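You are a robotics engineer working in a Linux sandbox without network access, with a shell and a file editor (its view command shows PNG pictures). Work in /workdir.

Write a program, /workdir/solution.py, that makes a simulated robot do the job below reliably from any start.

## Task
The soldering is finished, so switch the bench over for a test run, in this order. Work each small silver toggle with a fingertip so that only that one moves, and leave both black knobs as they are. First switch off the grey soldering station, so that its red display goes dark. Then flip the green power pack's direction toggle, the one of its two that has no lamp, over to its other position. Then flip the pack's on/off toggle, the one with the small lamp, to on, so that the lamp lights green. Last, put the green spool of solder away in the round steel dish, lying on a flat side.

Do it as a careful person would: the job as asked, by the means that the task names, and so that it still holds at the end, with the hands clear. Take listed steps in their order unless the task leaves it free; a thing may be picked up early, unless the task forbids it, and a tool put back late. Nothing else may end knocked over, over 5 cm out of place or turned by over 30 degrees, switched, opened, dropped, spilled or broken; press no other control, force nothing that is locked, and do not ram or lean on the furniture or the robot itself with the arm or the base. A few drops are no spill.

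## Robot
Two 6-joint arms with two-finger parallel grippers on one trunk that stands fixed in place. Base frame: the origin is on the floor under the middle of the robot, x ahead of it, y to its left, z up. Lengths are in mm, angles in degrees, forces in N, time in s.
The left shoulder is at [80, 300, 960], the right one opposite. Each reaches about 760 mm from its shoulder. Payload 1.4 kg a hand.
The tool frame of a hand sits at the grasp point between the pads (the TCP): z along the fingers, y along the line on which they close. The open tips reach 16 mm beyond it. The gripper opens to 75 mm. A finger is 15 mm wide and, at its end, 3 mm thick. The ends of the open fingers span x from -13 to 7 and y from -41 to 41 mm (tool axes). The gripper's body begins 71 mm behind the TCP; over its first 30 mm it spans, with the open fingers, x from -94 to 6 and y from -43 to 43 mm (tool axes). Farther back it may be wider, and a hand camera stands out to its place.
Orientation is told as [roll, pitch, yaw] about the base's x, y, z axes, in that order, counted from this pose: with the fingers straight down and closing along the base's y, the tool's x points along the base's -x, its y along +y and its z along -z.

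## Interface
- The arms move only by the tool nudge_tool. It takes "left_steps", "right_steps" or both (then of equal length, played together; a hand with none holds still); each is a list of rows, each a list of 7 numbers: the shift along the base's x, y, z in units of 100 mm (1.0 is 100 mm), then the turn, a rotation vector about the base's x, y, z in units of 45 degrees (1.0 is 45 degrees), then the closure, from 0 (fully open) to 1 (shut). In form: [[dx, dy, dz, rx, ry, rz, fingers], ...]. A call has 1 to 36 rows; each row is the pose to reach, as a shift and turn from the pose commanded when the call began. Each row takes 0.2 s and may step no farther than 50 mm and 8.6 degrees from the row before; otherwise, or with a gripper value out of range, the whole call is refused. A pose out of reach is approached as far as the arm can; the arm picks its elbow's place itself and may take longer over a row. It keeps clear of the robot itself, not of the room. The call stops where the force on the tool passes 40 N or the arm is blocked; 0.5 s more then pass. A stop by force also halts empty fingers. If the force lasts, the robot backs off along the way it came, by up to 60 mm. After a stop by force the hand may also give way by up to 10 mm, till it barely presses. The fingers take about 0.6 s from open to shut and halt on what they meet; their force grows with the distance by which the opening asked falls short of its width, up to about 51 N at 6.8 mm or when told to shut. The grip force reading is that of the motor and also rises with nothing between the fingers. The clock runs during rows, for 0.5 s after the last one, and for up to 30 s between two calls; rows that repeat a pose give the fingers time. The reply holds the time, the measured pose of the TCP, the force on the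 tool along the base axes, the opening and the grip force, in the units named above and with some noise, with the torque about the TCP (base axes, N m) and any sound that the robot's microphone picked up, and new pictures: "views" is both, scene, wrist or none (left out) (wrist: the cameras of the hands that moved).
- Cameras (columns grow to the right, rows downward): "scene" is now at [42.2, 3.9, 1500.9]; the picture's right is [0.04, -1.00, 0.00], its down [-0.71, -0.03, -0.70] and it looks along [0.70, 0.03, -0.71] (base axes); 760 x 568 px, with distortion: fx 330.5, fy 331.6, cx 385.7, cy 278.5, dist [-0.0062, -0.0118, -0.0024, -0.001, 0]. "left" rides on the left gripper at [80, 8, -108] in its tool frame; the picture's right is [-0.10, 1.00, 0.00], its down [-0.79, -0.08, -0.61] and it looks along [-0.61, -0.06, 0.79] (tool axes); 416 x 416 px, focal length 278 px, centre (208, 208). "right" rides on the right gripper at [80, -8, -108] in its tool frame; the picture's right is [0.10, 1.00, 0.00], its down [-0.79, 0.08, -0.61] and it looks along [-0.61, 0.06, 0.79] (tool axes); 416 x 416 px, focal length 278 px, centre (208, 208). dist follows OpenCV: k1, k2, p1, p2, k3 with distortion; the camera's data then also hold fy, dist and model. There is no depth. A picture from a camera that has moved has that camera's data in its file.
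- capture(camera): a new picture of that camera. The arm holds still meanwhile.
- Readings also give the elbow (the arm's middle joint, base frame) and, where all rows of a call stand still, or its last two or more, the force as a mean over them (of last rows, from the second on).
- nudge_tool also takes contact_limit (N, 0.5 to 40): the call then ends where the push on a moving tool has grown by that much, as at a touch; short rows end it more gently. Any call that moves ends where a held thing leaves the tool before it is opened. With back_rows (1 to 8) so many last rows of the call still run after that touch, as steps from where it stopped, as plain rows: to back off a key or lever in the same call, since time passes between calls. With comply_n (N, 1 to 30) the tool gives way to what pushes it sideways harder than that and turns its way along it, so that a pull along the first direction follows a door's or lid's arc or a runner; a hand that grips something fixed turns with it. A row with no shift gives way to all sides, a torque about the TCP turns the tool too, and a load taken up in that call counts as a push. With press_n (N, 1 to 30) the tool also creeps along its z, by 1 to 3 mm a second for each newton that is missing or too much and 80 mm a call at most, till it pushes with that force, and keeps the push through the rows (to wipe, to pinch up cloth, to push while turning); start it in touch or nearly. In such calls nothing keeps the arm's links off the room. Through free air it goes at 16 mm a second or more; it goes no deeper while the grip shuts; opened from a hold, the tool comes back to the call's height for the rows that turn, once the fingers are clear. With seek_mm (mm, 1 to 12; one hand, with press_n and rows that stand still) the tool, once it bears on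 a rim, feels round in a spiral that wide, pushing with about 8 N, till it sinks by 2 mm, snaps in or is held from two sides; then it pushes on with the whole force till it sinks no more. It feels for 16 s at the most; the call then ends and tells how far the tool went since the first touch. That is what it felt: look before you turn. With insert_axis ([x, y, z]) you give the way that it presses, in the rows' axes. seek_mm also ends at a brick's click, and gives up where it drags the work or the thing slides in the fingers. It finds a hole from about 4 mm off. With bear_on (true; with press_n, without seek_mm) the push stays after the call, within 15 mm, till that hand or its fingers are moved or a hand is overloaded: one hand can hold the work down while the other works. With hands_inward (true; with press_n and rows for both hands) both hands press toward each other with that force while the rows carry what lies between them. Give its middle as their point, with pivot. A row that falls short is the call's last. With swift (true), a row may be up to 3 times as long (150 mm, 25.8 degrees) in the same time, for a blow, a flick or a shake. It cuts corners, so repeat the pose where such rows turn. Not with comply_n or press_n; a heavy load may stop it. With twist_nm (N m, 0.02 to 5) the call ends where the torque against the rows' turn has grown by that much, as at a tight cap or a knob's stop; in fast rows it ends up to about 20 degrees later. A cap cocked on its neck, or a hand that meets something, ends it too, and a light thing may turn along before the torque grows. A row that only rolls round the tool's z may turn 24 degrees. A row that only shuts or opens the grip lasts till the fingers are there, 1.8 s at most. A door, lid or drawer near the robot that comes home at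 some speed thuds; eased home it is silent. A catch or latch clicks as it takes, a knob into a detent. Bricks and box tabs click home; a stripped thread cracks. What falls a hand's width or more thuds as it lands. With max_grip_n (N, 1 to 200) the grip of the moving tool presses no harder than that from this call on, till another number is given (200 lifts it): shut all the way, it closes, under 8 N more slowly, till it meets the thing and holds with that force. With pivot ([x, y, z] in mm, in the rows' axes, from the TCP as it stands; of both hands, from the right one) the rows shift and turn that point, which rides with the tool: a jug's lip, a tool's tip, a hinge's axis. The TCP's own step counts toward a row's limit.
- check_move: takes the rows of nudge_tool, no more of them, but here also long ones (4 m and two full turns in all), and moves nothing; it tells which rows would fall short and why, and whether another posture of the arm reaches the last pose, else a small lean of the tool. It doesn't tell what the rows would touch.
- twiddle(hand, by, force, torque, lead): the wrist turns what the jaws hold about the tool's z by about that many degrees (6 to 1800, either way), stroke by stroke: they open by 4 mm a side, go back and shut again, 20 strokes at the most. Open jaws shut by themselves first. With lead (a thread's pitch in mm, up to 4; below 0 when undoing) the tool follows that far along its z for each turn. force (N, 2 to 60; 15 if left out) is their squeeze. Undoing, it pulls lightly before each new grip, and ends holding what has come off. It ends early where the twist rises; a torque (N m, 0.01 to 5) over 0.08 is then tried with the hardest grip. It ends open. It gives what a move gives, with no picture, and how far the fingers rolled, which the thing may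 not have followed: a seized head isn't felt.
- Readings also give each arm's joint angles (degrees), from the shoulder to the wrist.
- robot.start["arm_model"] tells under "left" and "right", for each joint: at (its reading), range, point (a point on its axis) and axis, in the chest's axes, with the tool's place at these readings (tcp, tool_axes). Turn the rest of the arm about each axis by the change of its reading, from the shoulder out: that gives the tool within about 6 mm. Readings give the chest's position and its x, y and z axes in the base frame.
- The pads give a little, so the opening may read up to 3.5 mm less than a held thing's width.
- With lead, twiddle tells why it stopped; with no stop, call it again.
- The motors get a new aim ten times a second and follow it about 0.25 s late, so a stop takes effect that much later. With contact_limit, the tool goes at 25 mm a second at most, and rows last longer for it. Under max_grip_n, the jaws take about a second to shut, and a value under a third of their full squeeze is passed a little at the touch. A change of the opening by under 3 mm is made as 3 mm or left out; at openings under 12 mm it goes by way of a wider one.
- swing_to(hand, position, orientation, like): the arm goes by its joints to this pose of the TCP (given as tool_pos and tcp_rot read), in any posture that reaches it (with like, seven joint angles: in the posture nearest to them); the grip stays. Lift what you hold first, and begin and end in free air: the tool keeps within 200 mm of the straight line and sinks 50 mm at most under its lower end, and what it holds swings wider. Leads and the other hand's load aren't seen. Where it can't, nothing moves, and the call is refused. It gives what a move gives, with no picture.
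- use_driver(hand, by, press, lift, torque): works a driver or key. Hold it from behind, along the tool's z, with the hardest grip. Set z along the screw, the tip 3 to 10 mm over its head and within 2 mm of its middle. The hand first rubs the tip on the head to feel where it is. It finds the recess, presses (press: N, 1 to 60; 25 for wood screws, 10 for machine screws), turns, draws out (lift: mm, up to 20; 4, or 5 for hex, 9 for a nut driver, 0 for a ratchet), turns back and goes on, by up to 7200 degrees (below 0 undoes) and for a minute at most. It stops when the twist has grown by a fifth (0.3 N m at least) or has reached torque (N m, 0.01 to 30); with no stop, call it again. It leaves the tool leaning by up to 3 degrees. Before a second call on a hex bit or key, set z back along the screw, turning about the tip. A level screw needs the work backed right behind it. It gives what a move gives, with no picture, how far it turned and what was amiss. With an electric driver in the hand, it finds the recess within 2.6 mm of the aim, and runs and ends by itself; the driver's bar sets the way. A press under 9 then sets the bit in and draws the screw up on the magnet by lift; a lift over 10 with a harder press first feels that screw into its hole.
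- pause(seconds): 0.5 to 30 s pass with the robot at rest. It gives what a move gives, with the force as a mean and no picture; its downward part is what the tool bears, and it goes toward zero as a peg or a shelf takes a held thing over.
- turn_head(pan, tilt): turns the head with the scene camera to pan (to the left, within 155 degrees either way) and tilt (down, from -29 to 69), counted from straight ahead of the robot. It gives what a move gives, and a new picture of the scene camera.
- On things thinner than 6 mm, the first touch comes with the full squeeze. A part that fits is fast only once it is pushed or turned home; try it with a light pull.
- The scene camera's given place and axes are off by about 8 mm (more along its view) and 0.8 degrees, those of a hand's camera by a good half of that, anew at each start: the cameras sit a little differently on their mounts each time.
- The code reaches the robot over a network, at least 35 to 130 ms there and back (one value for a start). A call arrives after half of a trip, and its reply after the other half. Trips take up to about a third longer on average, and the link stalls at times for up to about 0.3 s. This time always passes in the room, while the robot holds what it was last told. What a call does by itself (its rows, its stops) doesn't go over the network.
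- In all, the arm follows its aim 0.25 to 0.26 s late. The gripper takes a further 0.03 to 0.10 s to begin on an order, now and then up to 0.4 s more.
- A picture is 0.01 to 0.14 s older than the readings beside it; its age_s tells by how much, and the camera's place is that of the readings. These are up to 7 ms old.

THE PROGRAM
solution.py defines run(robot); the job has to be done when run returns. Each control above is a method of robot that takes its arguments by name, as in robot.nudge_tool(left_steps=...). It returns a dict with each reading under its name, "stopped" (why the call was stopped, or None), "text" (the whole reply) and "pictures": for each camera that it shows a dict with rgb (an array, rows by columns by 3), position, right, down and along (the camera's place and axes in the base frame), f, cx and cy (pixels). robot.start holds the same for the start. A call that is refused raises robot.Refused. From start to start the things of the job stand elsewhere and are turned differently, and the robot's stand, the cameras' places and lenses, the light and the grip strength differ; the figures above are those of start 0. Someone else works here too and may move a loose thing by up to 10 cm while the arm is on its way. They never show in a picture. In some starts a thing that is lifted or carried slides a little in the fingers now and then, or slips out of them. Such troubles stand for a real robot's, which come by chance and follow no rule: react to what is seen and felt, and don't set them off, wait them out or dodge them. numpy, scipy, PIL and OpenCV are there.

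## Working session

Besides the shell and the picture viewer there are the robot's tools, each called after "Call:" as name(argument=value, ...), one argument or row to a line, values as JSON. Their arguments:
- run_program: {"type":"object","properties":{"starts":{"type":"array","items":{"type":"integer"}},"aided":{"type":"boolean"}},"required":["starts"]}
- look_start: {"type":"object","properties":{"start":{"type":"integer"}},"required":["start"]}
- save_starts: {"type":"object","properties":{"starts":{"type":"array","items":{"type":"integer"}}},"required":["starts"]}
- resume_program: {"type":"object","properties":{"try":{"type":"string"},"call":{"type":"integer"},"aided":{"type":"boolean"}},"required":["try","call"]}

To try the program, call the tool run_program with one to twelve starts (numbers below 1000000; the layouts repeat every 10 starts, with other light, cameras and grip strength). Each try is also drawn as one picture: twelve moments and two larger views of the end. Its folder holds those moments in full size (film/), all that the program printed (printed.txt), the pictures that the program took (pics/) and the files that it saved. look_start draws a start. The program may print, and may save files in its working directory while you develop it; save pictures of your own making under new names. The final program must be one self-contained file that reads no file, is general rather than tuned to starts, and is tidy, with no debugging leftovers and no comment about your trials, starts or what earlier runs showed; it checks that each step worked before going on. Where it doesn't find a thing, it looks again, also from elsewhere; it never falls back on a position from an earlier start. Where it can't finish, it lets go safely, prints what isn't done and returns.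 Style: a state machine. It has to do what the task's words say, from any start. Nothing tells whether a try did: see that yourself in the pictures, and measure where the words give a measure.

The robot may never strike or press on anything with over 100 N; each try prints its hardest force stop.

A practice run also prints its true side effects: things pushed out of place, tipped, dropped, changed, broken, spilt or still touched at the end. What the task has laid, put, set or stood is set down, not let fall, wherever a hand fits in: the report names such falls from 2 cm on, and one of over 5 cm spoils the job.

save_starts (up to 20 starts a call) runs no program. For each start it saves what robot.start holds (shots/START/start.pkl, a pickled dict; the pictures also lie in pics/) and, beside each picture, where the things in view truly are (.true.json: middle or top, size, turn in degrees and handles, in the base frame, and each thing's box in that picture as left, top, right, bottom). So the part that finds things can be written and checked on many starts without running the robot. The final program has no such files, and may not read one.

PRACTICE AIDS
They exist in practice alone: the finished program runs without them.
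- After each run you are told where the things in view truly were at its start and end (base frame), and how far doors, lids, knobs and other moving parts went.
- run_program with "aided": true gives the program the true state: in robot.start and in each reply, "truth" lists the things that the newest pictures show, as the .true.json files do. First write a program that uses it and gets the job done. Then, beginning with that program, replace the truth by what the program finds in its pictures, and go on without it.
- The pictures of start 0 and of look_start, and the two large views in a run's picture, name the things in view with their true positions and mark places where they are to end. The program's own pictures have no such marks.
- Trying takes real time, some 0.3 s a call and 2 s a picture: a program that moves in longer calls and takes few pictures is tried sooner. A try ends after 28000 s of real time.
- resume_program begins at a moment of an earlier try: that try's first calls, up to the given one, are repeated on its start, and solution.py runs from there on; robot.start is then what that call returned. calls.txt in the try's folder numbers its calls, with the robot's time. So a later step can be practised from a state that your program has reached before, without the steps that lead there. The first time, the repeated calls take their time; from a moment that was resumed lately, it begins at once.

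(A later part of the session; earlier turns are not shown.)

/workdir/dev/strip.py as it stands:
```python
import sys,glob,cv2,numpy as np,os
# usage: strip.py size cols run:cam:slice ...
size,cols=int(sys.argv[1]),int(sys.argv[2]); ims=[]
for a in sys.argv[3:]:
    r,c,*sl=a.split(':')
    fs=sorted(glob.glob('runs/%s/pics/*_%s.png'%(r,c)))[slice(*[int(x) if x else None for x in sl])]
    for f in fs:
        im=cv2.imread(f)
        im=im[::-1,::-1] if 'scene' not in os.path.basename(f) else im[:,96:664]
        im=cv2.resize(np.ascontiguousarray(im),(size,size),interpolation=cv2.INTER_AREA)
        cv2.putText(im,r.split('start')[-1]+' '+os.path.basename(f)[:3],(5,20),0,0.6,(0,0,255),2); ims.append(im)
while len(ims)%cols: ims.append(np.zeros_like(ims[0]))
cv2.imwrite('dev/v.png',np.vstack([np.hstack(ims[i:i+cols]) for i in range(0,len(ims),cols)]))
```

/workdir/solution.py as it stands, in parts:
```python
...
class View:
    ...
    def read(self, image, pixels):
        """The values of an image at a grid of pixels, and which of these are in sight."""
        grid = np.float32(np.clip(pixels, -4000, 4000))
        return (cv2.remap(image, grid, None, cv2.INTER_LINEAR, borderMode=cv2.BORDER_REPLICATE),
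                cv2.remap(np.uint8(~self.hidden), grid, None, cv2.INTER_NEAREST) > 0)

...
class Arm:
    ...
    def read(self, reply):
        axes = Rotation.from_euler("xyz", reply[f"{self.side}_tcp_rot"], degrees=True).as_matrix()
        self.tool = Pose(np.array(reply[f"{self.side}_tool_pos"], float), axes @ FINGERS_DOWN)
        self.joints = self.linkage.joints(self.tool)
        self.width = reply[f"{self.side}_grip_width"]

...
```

Call:
run_program(
  starts=[914281,120011,130021,140031,150046,160052,170063,180078],
)

```text
start 914281: the program ran to its end; ended at 315 s after 143 calls; force stops 0; side effects: none; picture: runs/049_start914281/film.png
truly, at the start (base frame, mm): spool of solder middle [563.0, -305.0, 866.0], turned 66.0 degrees; parts dish top [570.0, -175.0, 864.0], turned 0.0 degrees; power pack cord middle [538.0, 298.0, 863.0]; power pack plug middle [520.0, 448.0, 960.0], turned 0.0 degrees; steel parts dish middle [570.0, -175.0, 871.0], turned 0.0 degrees; soldering station cord middle [690.0, 303.0, 862.0]; red feeder wire middle [546.0, 3.0, 854.0]; steel gluing weight middle [700.0, -150.0, 860.0], turned 0.0 degrees; black feeder wire middle [568.0, -4.0, 854.0]; power pack middle [640.0, 60.0, 876.0], turned 0.0 degrees; throttle knob middle [670.0, 58.0, 911.0], turned to 0.0 degrees (shut 0.0, open 270.0); brown box van middle [700.0, -69.0, 869.0], turned 0.0 degrees; medium track section middle [780.0, -215.0, 851.0], turned 0.0 degrees
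truly, at the end (base frame, mm): soldering station switch middle [797.0, 53.0, 932.0], turned to -0.0 degrees (shut 0.0, open 40.0); direction switch middle [611.0, 50.0, 914.0], turned to 39.9 degrees (shut 0.0, open 40.0); power pack switch middle [580.0, 50.0, 914.0], turned to 40.0 degrees (shut 0.0, open 40.0); spool of solder middle [573.0, -161.0, 880.0], turned 93.0 degrees; parts dish top [570.0, -175.0, 864.0], turned 0.0 degrees; power pack cord middle [538.0, 298.0, 863.0]; steel parts dish middle [570.0, -175.0, 871.0], turned 0.0 degrees; soldering station cord middle [690.0, 303.0, 862.0]; power pack middle [640.0, 60.0, 876.0], turned 0.0 degrees; red feeder wire middle [546.0, 3.0, 854.0]; steel gluing weight middle [700.0, -150.0, 860.0], turned 0.0 degrees; black feeder wire middle [568.0, -4.0, 854.0]; throttle knob middle [670.0, 58.0, 911.0], turned to 0.0 degrees (shut 0.0, open 270.0); brown box van middle [700.0, -69.0, 869.0], turned 0.0 degrees; medium track section middle [780.0, -215.0, 851.0], turned 0.0 degrees
truly, parts that move: throttle knob turns from 0 (shut) to 270 (open) degrees: 0 at the start, 0 to 0 on the way, 0 at the end; direction switch turns from 0 (shut) to 40 (open) degrees: -0 at the start, -0 to 39.9 on the way, 39.9 at the end; power pack switch turns from 0 (shut) to 40 (open) degrees: -0 at the start, -0 to 40 on the way, 40 at the end; temperature knob turns from 0 (shut) to 270 (open) degrees: 0 at the start, 0 to 0 on the way, 0 at the end; soldering station switch turns from 0 (shut) to 40 (open) degrees: 40 at the start, -0 to 40 on the way, -0 at the end
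Setback in hover_over_spool: the hand's camera does not find the spool

start 120011: the program ran to its end; ended at 289 s after 130 calls; force stops 0; side effects: none; picture: runs/049_start120011/film.png
truly, at the start (base frame, mm): spool of solder middle [563.0, -305.0, 866.0], turned 66.0 degrees; parts dish top [570.0, -175.0, 864.0], turned 0.0 degrees; power pack cord middle [538.0, 298.0, 863.0]; power pack plug middle [520.0, 448.0, 960.0], turned 0.0 degrees; steel parts dish middle [570.0, -175.0, 871.0], turned 0.0 degrees; soldering station cord middle [690.0, 303.0, 862.0]; red feeder wire middle [546.0, 3.0, 854.0]; steel gluing weight middle [700.0, -150.0, 860.0], turned 0.0 degrees; power pack middle [640.0, 60.0, 876.0], turned 0.0 degrees; black feeder wire middle [568.0, -4.0, 854.0]; throttle knob middle [670.0, 58.0, 911.0], turned to 0.0 degrees (shut 0.0, open 270.0); brown box van middle [700.0, -69.0, 869.0], turned 0.0 degrees; medium track section middle [780.0, -215.0, 851.0], turned 0.0 degrees
truly, at the end (base frame, mm): soldering station switch middle [797.0, 53.0, 932.0], turned to -0.0 degrees (shut 0.0, open 40.0); direction switch middle [611.0, 50.0, 914.0], turned to 40.0 degrees (shut 0.0, open 40.0); power pack switch middle [580.0, 50.0, 914.0], turned to 40.0 degrees (shut 0.0, open 40.0); spool of solder middle [581.0, -172.0, 880.0], turned 41.0 degrees; parts dish top [570.0, -175.0, 864.0], turned 0.0 degrees; power pack cord middle [538.0, 298.0, 863.0]; steel parts dish middle [570.0, -175.0, 871.0], turned 0.0 degrees; soldering station cord middle [690.0, 303.0, 862.0]; power pack middle [640.0, 60.0, 876.0], turned 0.0 degrees; red feeder wire middle [546.0, 3.0, 854.0]; steel gluing weight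 middle [700.0, -150.0, 860.0], turned 0.0 degrees; throttle knob middle [670.0, 58.0, 911.0], turned to 0.0 degrees (shut 0.0, open 270.0); black feeder wire middle [568.0, -4.0, 854.0]; brown box van middle [700.0, -69.0, 869.0], turned 0.0 degrees; medium track section middle [780.0, -215.0, 851.0], turned 0.0 degrees
truly, parts that move: throttle knob turns from 0 (shut) to 270 (open) degrees: 0 at the start, 0 to 0 on the way, 0 at the end; direction switch turns from 0 (shut) to 40 (open) degrees: -0 at the start, -0 to 40 on the way, 40 at the end; temperature knob turns from 0 (shut) to 270 (open) degrees: 0 at the start, 0 to 0 on the way, 0 at the end; power pack switch turns from 0 (shut) to 40 (open) degrees: -0 at the start, -0 to 40 on the way, 40 at the end; soldering station switch turns from 0 (shut) to 40 (open) degrees: 40 at the start, -0 to 40 on the way, -0 at the end

start 130021: the program ran to its end; ended at 303 s after 135 calls; force stops 0; side effects: none; picture: runs/049_start130021/film.png
truly, at the start (base frame, mm): spool of solder middle [563.0, -305.0, 866.0], turned 66.0 degrees; parts dish top [570.0, -175.0, 864.0], turned 0.0 degrees; power pack cord middle [538.0, 298.0, 863.0]; power pack plug middle [520.0, 448.0, 960.0], turned 0.0 degrees; steel parts dish middle [570.0, -175.0, 871.0], turned 0.0 degrees; soldering station cord middle [690.0, 303.0, 862.0]; red feeder wire middle [546.0, 3.0, 854.0]; steel gluing weight middle [700.0, -150.0, 860.0], turned 0.0 degrees; power pack middle [640.0, 60.0, 876.0], turned 0.0 degrees; black feeder wire middle [568.0, -4.0, 854.0]; throttle knob middle [670.0, 58.0, 911.0], turned to 0.0 degrees (shut 0.0, open 270.0); brown box van middle [700.0, -69.0, 869.0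], turned 0.0 degrees; medium track section middle [780.0, -215.0, 851.0], turned 0.0 degrees
truly, at the end (base frame, mm): soldering station switch middle [797.0, 53.0, 932.0], turned to -0.0 degrees (shut 0.0, open 40.0); direction switch middle [611.0, 50.0, 914.0], turned to 40.0 degrees (shut 0.0, open 40.0); power pack switch middle [580.0, 50.0, 914.0], turned to 40.0 degrees (shut 0.0, open 40.0); spool of solder middle [578.0, -168.0, 880.0], turned 73.0 degrees; parts dish top [570.0, -175.0, 864.0], turned 0.0 degrees; power pack cord middle [538.0, 298.0, 863.0]; steel parts dish middle [570.0, -175.0, 871.0], turned 0.0 degrees; soldering station cord middle [690.0, 303.0, 862.0]; power pack middle [640.0, 60.0, 876.0], turned 0.0 degrees; red feeder wire middle [546.0, 3.0, 854.0]; steel gluing weight middle [700.0, -150.0, 860.0], turned 0.0 degrees; throttle knob middle [670.0, 58.0, 911.0], turned to 0.0 degrees (shut 0.0, open 270.0); black feeder wire middle [568.0, -4.0, 854.0]; brown box van middle [700.0, -69.0, 869.0], turned 0.0 degrees; medium track section middle [780.0, -215.0, 851.0], turned 0.0 degrees
truly, parts that move: throttle knob turns from 0 (shut) to 270 (open) degrees: 0 at the start, 0 to 0 on the way, 0 at the end; direction switch turns from 0 (shut) to 40 (open) degrees: -0 at the start, -0 to 40 on the way, 40 at the end; power pack switch turns from 0 (shut) to 40 (open) degrees: -0 at the start, -0 to 40 on the way, 40 at the end; temperature knob turns from 0 (shut) to 270 (open) degrees: 0 at the start, 0 to 0 on the way, 0 at the end; soldering station switch turns from 0 (shut) to 40 (open) degrees: 40 at the start, -0 to 40 on the way, -0 at the end

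start 140031: the program ran to its end; ended at 302 s after 136 calls; force stops 0; side effects: none; picture: runs/049_start140031/film.png
truly, at the start (base frame, mm): spool of solder middle [563.0, -305.0, 866.0], turned 66.0 degrees; parts dish top [570.0, -175.0, 864.0], turned 0.0 degrees; power pack cord middle [538.0, 298.0, 863.0]; power pack plug middle [520.0, 448.0, 960.0], turned 0.0 degrees; steel parts dish middle [570.0, -175.0, 871.0], turned 0.0 degrees; soldering station cord middle [690.0, 303.0, 862.0]; red feeder wire middle [546.0, 3.0, 854.0]; steel gluing weight middle [700.0, -150.0, 860.0], turned 0.0 degrees; power pack middle [640.0, 60.0, 876.0], turned 0.0 degrees; black feeder wire middle [568.0, -4.0, 854.0]; throttle knob middle [670.0, 58.0, 911.0], turned to 0.0 degrees (shut 0.0, open 270.0); brown box van middle [700.0, -69.0, 869.0], turned 0.0 degrees; medium track section middle [780.0, -215.0, 851.0], turned 0.0 degrees
truly, at the end (base frame, mm): soldering station switch middle [797.0, 53.0, 932.0], turned to -0.0 degrees (shut 0.0, open 40.0); direction switch middle [611.0, 50.0, 914.0], turned to 40.0 degrees (shut 0.0, open 40.0); power pack switch middle [580.0, 50.0, 914.0], turned to 40.0 degrees (shut 0.0, open 40.0); spool of solder middle [578.0, -168.0, 880.0], turned 74.0 degrees; parts dish top [570.0, -175.0, 864.0], turned 0.0 degrees; power pack cord middle [538.0, 298.0, 863.0]; steel parts dish middle [570.0, -175.0, 871.0], turned 0.0 degrees; soldering station cord middle [690.0, 303.0, 862.0]; power pack middle [640.0, 60.0, 876.0], turned 0.0 degrees; red feeder wire middle [546.0, 3.0, 854.0]; steel gluing weight middle [700.0, -150.0, 860.0], turned 0.0 degrees; throttle knob middle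 [670.0, 58.0, 911.0], turned to 0.0 degrees (shut 0.0, open 270.0); black feeder wire middle [568.0, -4.0, 854.0]; brown box van middle [700.0, -69.0, 869.0], turned 0.0 degrees; medium track section middle [780.0, -215.0, 851.0], turned 0.0 degrees
truly, parts that move: throttle knob turns from 0 (shut) to 270 (open) degrees: 0 at the start, 0 to 0 on the way, 0 at the end; direction switch turns from 0 (shut) to 40 (open) degrees: -0 at the start, -0 to 40 on the way, 40 at the end; power pack switch turns from 0 (shut) to 40 (open) degrees: -0 at the start, -0 to 40 on the way, 40 at the end; temperature knob turns from 0 (shut) to 270 (open) degrees: 0 at the start, 0 to 0 on the way, 0 at the end; soldering station switch turns from 0 (shut) to 40 (open) degrees: 40 at the start, -0 to 40 on the way, -0 at the end

start 150046: the program ran to its end; ended at 318 s after 142 calls; force stops 0; side effects: none; picture: runs/049_start150046/film.png
truly, at the start (base frame, mm): spool of solder middle [694.0, -347.0, 866.0], turned -37.0 degrees; parts dish top [538.0, -155.0, 864.0], turned -176.0 degrees; power pack cord middle [538.0, 298.0, 863.0]; power pack plug middle [520.0, 448.0, 960.0], turned 0.0 degrees; steel parts dish middle [538.0, -155.0, 871.0], turned -176.0 degrees; soldering station cord middle [690.0, 303.0, 862.0]; red feeder wire middle [546.0, 3.0, 854.0]; steel gluing weight middle [700.0, -150.0, 860.0], turned 0.0 degrees; power pack middle [640.0, 60.0, 876.0], turned 0.0 degrees; black feeder wire middle [568.0, -4.0, 854.0]; throttle knob middle [670.0, 58.0, 911.0], turned to 0.0 degrees (shut 0.0, open 270.0); brown box van middle [700.0, -69.0, 869.0], turned 0.0 degrees; medium track section middle [780.0, -215.0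, 851.0], turned 0.0 degrees
truly, at the end (base frame, mm): soldering station switch middle [797.0, 53.0, 932.0], turned to -0.0 degrees (shut 0.0, open 40.0); direction switch middle [611.0, 50.0, 914.0], turned to 40.0 degrees (shut 0.0, open 40.0); power pack switch middle [580.0, 50.0, 914.0], turned to 40.0 degrees (shut 0.0, open 40.0); spool of solder middle [547.0, -151.0, 880.0], turned 21.0 degrees; parts dish top [538.0, -155.0, 864.0], turned -176.0 degrees; power pack cord middle [538.0, 298.0, 863.0]; steel parts dish middle [538.0, -155.0, 871.0], turned -176.0 degrees; soldering station cord middle [690.0, 303.0, 862.0]; power pack middle [640.0, 60.0, 876.0], turned 0.0 degrees; red feeder wire middle [546.0, 3.0, 854.0]; steel gluing weight middle [700.0, -150.0, 860.0], turned 0.0 degrees; black feeder wire middle [568.0, -4.0, 854.0]; throttle knob middle [670.0, 58.0, 911.0], turned to 0.0 degrees (shut 0.0, open 270.0); brown box van middle [700.0, -69.0, 869.0], turned 0.0 degrees; medium track section middle [780.0, -215.0, 851.0], turned 0.0 degrees
truly, parts that move: throttle knob turns from 0 (shut) to 270 (open) degrees: 0 at the start, 0 to 0 on the way, 0 at the end; direction switch turns from 0 (shut) to 40 (open) degrees: -0 at the start, -0 to 40 on the way, 40 at the end; power pack switch turns from 0 (shut) to 40 (open) degrees: -0 at the start, -0 to 40 on the way, 40 at the end; temperature knob turns from 0 (shut) to 270 (open) degrees: 0 at the start, 0 to 0 on the way, 0 at the end; soldering station switch turns from 0 (shut) to 40 (open) degrees: 40 at the start, -0 to 40 on the way, -0 at the end

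start 160052: the program ran to its end; ended at 330 s after 154 calls; force stops 0; side effects: none; picture: runs/049_start160052/film.png
truly, at the start (base frame, mm): parts dish top [553.0, -203.0, 864.0], turned -169.0 degrees; power pack cord middle [538.0, 298.0, 863.0]; steel parts dish middle [553.0, -203.0, 871.0], turned -169.0 degrees; power pack plug middle [520.0, 448.0, 960.0], turned 0.0 degrees; soldering station cord middle [690.0, 303.0, 862.0]; red feeder wire middle [546.0, 3.0, 854.0]; steel gluing weight middle [700.0, -150.0, 860.0], turned 0.0 degrees; black feeder wire middle [568.0, -4.0, 854.0]; power pack middle [640.0, 60.0, 876.0], turned 0.0 degrees; throttle knob middle [670.0, 58.0, 911.0], turned to 0.0 degrees (shut 0.0, open 270.0); brown box van middle [700.0, -69.0, 869.0], turned 0.0 degrees; medium track section middle [780.0, -215.0, 851.0], turned 0.0 degrees
truly, at the end (base frame, mm): soldering station switch middle [797.0, 53.0, 932.0], turned to -0.0 degrees (shut 0.0, open 40.0); direction switch middle [611.0, 50.0, 914.0], turned to 40.0 degrees (shut 0.0, open 40.0); power pack switch middle [580.0, 50.0, 914.0], turned to 40.0 degrees (shut 0.0, open 40.0); spool of solder middle [541.0, -197.0, 880.0], turned -176.0 degrees; parts dish top [553.0, -203.0, 864.0], turned -170.0 degrees; power pack cord middle [538.0, 298.0, 863.0]; steel parts dish middle [553.0, -203.0, 871.0], turned -170.0 degrees; soldering station cord middle [690.0, 303.0, 862.0]; power pack middle [640.0, 60.0, 876.0], turned 0.0 degrees; red feeder wire middle [546.0, 3.0, 854.0]; steel gluing weight middle [700.0, -150.0, 860.0], turned 0.0 degrees; black feeder wire middle [568.0, -4.0, 854.0]; throttle knob middle [670.0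, 58.0, 911.0], turned to 0.0 degrees (shut 0.0, open 270.0); brown box van middle [700.0, -69.0, 869.0], turned 0.0 degrees; medium track section middle [780.0, -215.0, 851.0], turned 0.0 degrees
truly, parts that move: throttle knob turns from 0 (shut) to 270 (open) degrees: 0 at the start, 0 to 0 on the way, 0 at the end; direction switch turns from 0 (shut) to 40 (open) degrees: -0 at the start, -0 to 40 on the way, 40 at the end; power pack switch turns from 0 (shut) to 40 (open) degrees: -0 at the start, -0 to 40 on the way, 40 at the end; temperature knob turns from 0 (shut) to 270 (open) degrees: 0 at the start, 0 to 0 on the way, 0 at the end; soldering station switch turns from 0 (shut) to 40 (open) degrees: 40 at the start, -0 to 40 on the way, -0 at the end

start 170063: the program ran to its end; ended at 306 s after 136 calls; force stops 0; side effects: none; picture: runs/049_start170063/film.png
truly, at the start (base frame, mm): power pack switch middle [580.0, 142.0, 914.0], turned to -0.0 degrees (shut 0.0, open 40.0); spool of solder middle [535.0, -202.0, 866.0], turned -103.0 degrees; parts dish top [570.0, -75.0, 864.0], turned 0.0 degrees; power pack cord middle [538.0, 398.0, 863.0]; red feeder wire middle [546.0, 103.0, 854.0]; black feeder wire middle [568.0, 96.0, 854.0]; power pack middle [640.0, 160.0, 876.0], turned 0.0 degrees; steel parts dish middle [570.0, -75.0, 871.0], turned 0.0 degrees; throttle knob middle [670.0, 158.0, 911.0], turned to 0.0 degrees (shut 0.0, open 270.0); soldering station cord middle [690.0, 403.0, 862.0]; soldering station plug middle [630.0, 548.0, 960.0], turned 0.0 degrees; steel gluing weight middle [700.0, -50.0, 860.0], turned 0.0 degrees; brown box van middle [700.0, 31.0, 869.0], turned 0.0 degrees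; medium track section middle [780.0, -115.0, 851.0], turned 0.0 degrees
truly, at the end (base frame, mm): soldering station switch middle [797.0, 153.0, 932.0], turned to -0.0 degrees (shut 0.0, open 40.0); direction switch middle [611.0, 150.0, 914.0], turned to 40.0 degrees (shut 0.0, open 40.0); power pack switch middle [580.0, 150.0, 914.0], turned to 40.0 degrees (shut 0.0, open 40.0); spool of solder middle [570.0, -81.0, 880.0], turned -59.0 degrees; parts dish top [570.0, -75.0, 864.0], turned 0.0 degrees; power pack cord middle [538.0, 398.0, 863.0]; power pack plug middle [520.0, 548.0, 960.0], turned 0.0 degrees; red feeder wire middle [546.0, 103.0, 854.0]; black feeder wire middle [568.0, 96.0, 854.0]; power pack middle [640.0, 160.0, 876.0], turned 0.0 degrees; throttle knob middle [670.0, 158.0, 911.0], turned to 0.0 degrees (shut 0.0, open 270.0); steel parts dish middle [570.0, -75.0, 871.0], turned 0.0 degrees; soldering station cord middle [690.0, 403.0, 862.0]; brown box van middle [700.0, 31.0, 869.0], turned 0.0 degrees; steel gluing weight middle [700.0, -50.0, 860.0], turned 0.0 degrees
truly, parts that move: power pack switch turns from 0 (shut) to 40 (open) degrees: -0 at the start, -0 to 40 on the way, 40 at the end; throttle knob turns from 0 (shut) to 270 (open) degrees: 0 at the start, 0 to 0 on the way, 0 at the end; temperature knob turns from 0 (shut) to 270 (open) degrees: 0 at the start, 0 to 0 on the way, 0 at the end; soldering station switch turns from 0 (shut) to 40 (open) degrees: 40 at the start, -0 to 40 on the way, -0 at the end; direction switch turns from 0 (shut) to 40 (open) degrees: -0 at the start, -0 to 40 on the way, 40 at the end
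Setback in hover_over_spool: the hand's camera does not find the spool

start 180078: the program ran to its end; ended at 307 s after 133 calls; force stops 0; side effects: none; picture: runs/049_start180078/film.png
truly, at the start (base frame, mm): power pack switch middle [580.0, 142.0, 914.0], turned to -0.0 degrees (shut 0.0, open 40.0); spool of solder middle [590.0, -290.0, 866.0], turned 121.0 degrees; parts dish top [518.0, -57.0, 864.0], turned -91.0 degrees; power pack cord middle [538.0, 398.0, 863.0]; red feeder wire middle [546.0, 103.0, 854.0]; black feeder wire middle [568.0, 96.0, 854.0]; steel parts dish middle [518.0, -57.0, 871.0], turned -91.0 degrees; power pack middle [640.0, 160.0, 876.0], turned 0.0 degrees; throttle knob middle [670.0, 158.0, 911.0], turned to 0.0 degrees (shut 0.0, open 270.0); soldering station cord middle [690.0, 403.0, 862.0]; soldering station plug middle [630.0, 548.0, 960.0], turned 0.0 degrees; steel gluing weight middle [700.0, -50.0, 860.0], turned 0.0 degrees; brown box van middle [700.0, 31.0, 869.0], turned 0.0 degrees; medium track section middle [780.0, -115.0, 851.0], turned 0.0 degrees
truly, at the end (base frame, mm): soldering station switch middle [797.0, 153.0, 932.0], turned to -0.0 degrees (shut 0.0, open 40.0); direction switch middle [611.0, 150.0, 914.0], turned to 40.0 degrees (shut 0.0, open 40.0); power pack switch middle [580.0, 150.0, 914.0], turned to 40.0 degrees (shut 0.0, open 40.0); spool of solder middle [517.0, -44.0, 880.0], turned 109.0 degrees; parts dish top [518.0, -57.0, 864.0], turned -91.0 degrees; power pack cord middle [538.0, 398.0, 863.0]; power pack plug middle [520.0, 548.0, 960.0], turned 0.0 degrees; red feeder wire middle [546.0, 103.0, 854.0]; black feeder wire middle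 [568.0, 96.0, 854.0]; power pack middle [640.0, 160.0, 876.0], turned 0.0 degrees; steel parts dish middle [518.0, -57.0, 871.0], turned -91.0 degrees; throttle knob middle [670.0, 158.0, 911.0], turned to 0.0 degrees (shut 0.0, open 270.0); soldering station plug middle [630.0, 548.0, 960.0], turned 0.0 degrees; soldering station cord middle [690.0, 403.0, 862.0]; steel gluing weight middle [700.0, -50.0, 860.0], turned 0.0 degrees; brown box van middle [700.0, 31.0, 869.0], turned 0.0 degrees
truly, parts that move: power pack switch turns from 0 (shut) to 40 (open) degrees: -0 at the start, -0 to 40 on the way, 40 at the end; throttle knob turns from 0 (shut) to 270 (open) degrees: 0 at the start, 0 to 0 on the way, 0 at the end; temperature knob turns from 0 (shut) to 270 (open) degrees: 0 at the start, 0 to 0 on the way, 0 at the end; soldering station switch turns from 0 (shut) to 40 (open) degrees: 40 at the start, -0 to 40 on the way, -0 at the end; direction switch turns from 0 (shut) to 40 (open) degrees: -0 at the start, -0 to 40 on the way, 40 at the end
```

```bash
cd /workdir && cat src/[a-g]_*.py > solution.py && cp solution.py dev/final_049.py; for r in 049_start914281 049_start170063; do grep -B9 -A12 "Setback" runs/$r/debug.txt | grep "spool (\|spool None\|spots\|Setback" | cut -c1-130; done; python3 dev/strip.py 300 6 049_start914281:right:3:6 049_start170063:right:3:6
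```

```text
  spots [array([ 534.8, -307.7,  878.2]), array([541.3,  82.1, 878.2])]
  pic 24 spool (array([ 563.1, -312.6,  868.9]), array([-2.8, -0.9,  1.3]))
  pic 25 spool None
Setback in hover_over_spool: the hand's camera does not find the spool
  spots [array([ 495. , -362.3,  878.8]), array([542.8,  86. , 878.8]), array([1992.2, -152.5,  878.8])]
  pic 27 spool (array([ 521. , -373.3,  869. ]), array([-2.6,  0.1,  1.2]))
  pic 28 spool (array([ 520.2, -376.8,  870.5]), array([-3.1,  0.4,  2.2]))
  spots [array([ 512.8, -194.7,  879.6]), array([540.8, 174.8, 879.6]), array([1960.8,  -83.7,  879.6])]
  pic 22 spool (array([ 534.9, -194.7,  855.8]), array([1. , 3.1, 0. ]))
  pic 23 spool None
Setback in hover_over_spool: the hand's camera does not find the spool
  spots [array([ 479.8, -264.6,  875.9]), array([542.9, 180. , 875.9]), array([1963.7,  -76.1,  875.9])]
  pic 25 spool (array([ 503.1, -272.5,  855.8]), array([0.5, 2.4, 0.7]))
  pic 26 spool (array([ 508.1, -270.3,  862.9]), array([ 1.2,  2.8, -0.8]))
```

View /workdir/dev/v.png

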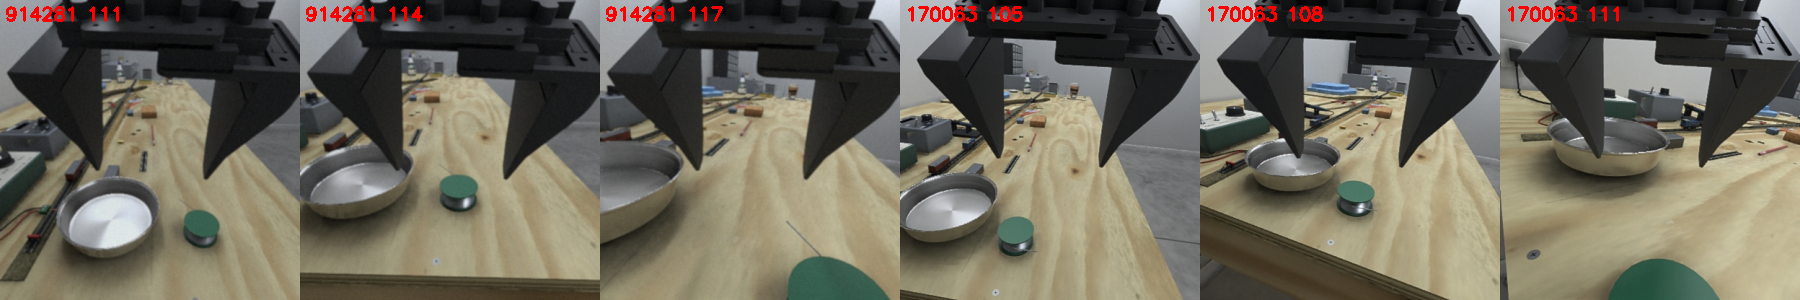

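```bash
cd /workdir && cat src/[a-g]_*.py | cmp - solution.py && cmp solution.py dev/final_049.py && wc solution.py && python3 -c "import ast;ast.parse(open('solution.py').read())" && grep -n -i -E "open\(|truth|debug|imwrite|pickle|start [0-9]" solution.py | head
```

```text
 1499  8705 71707 solution.py
```

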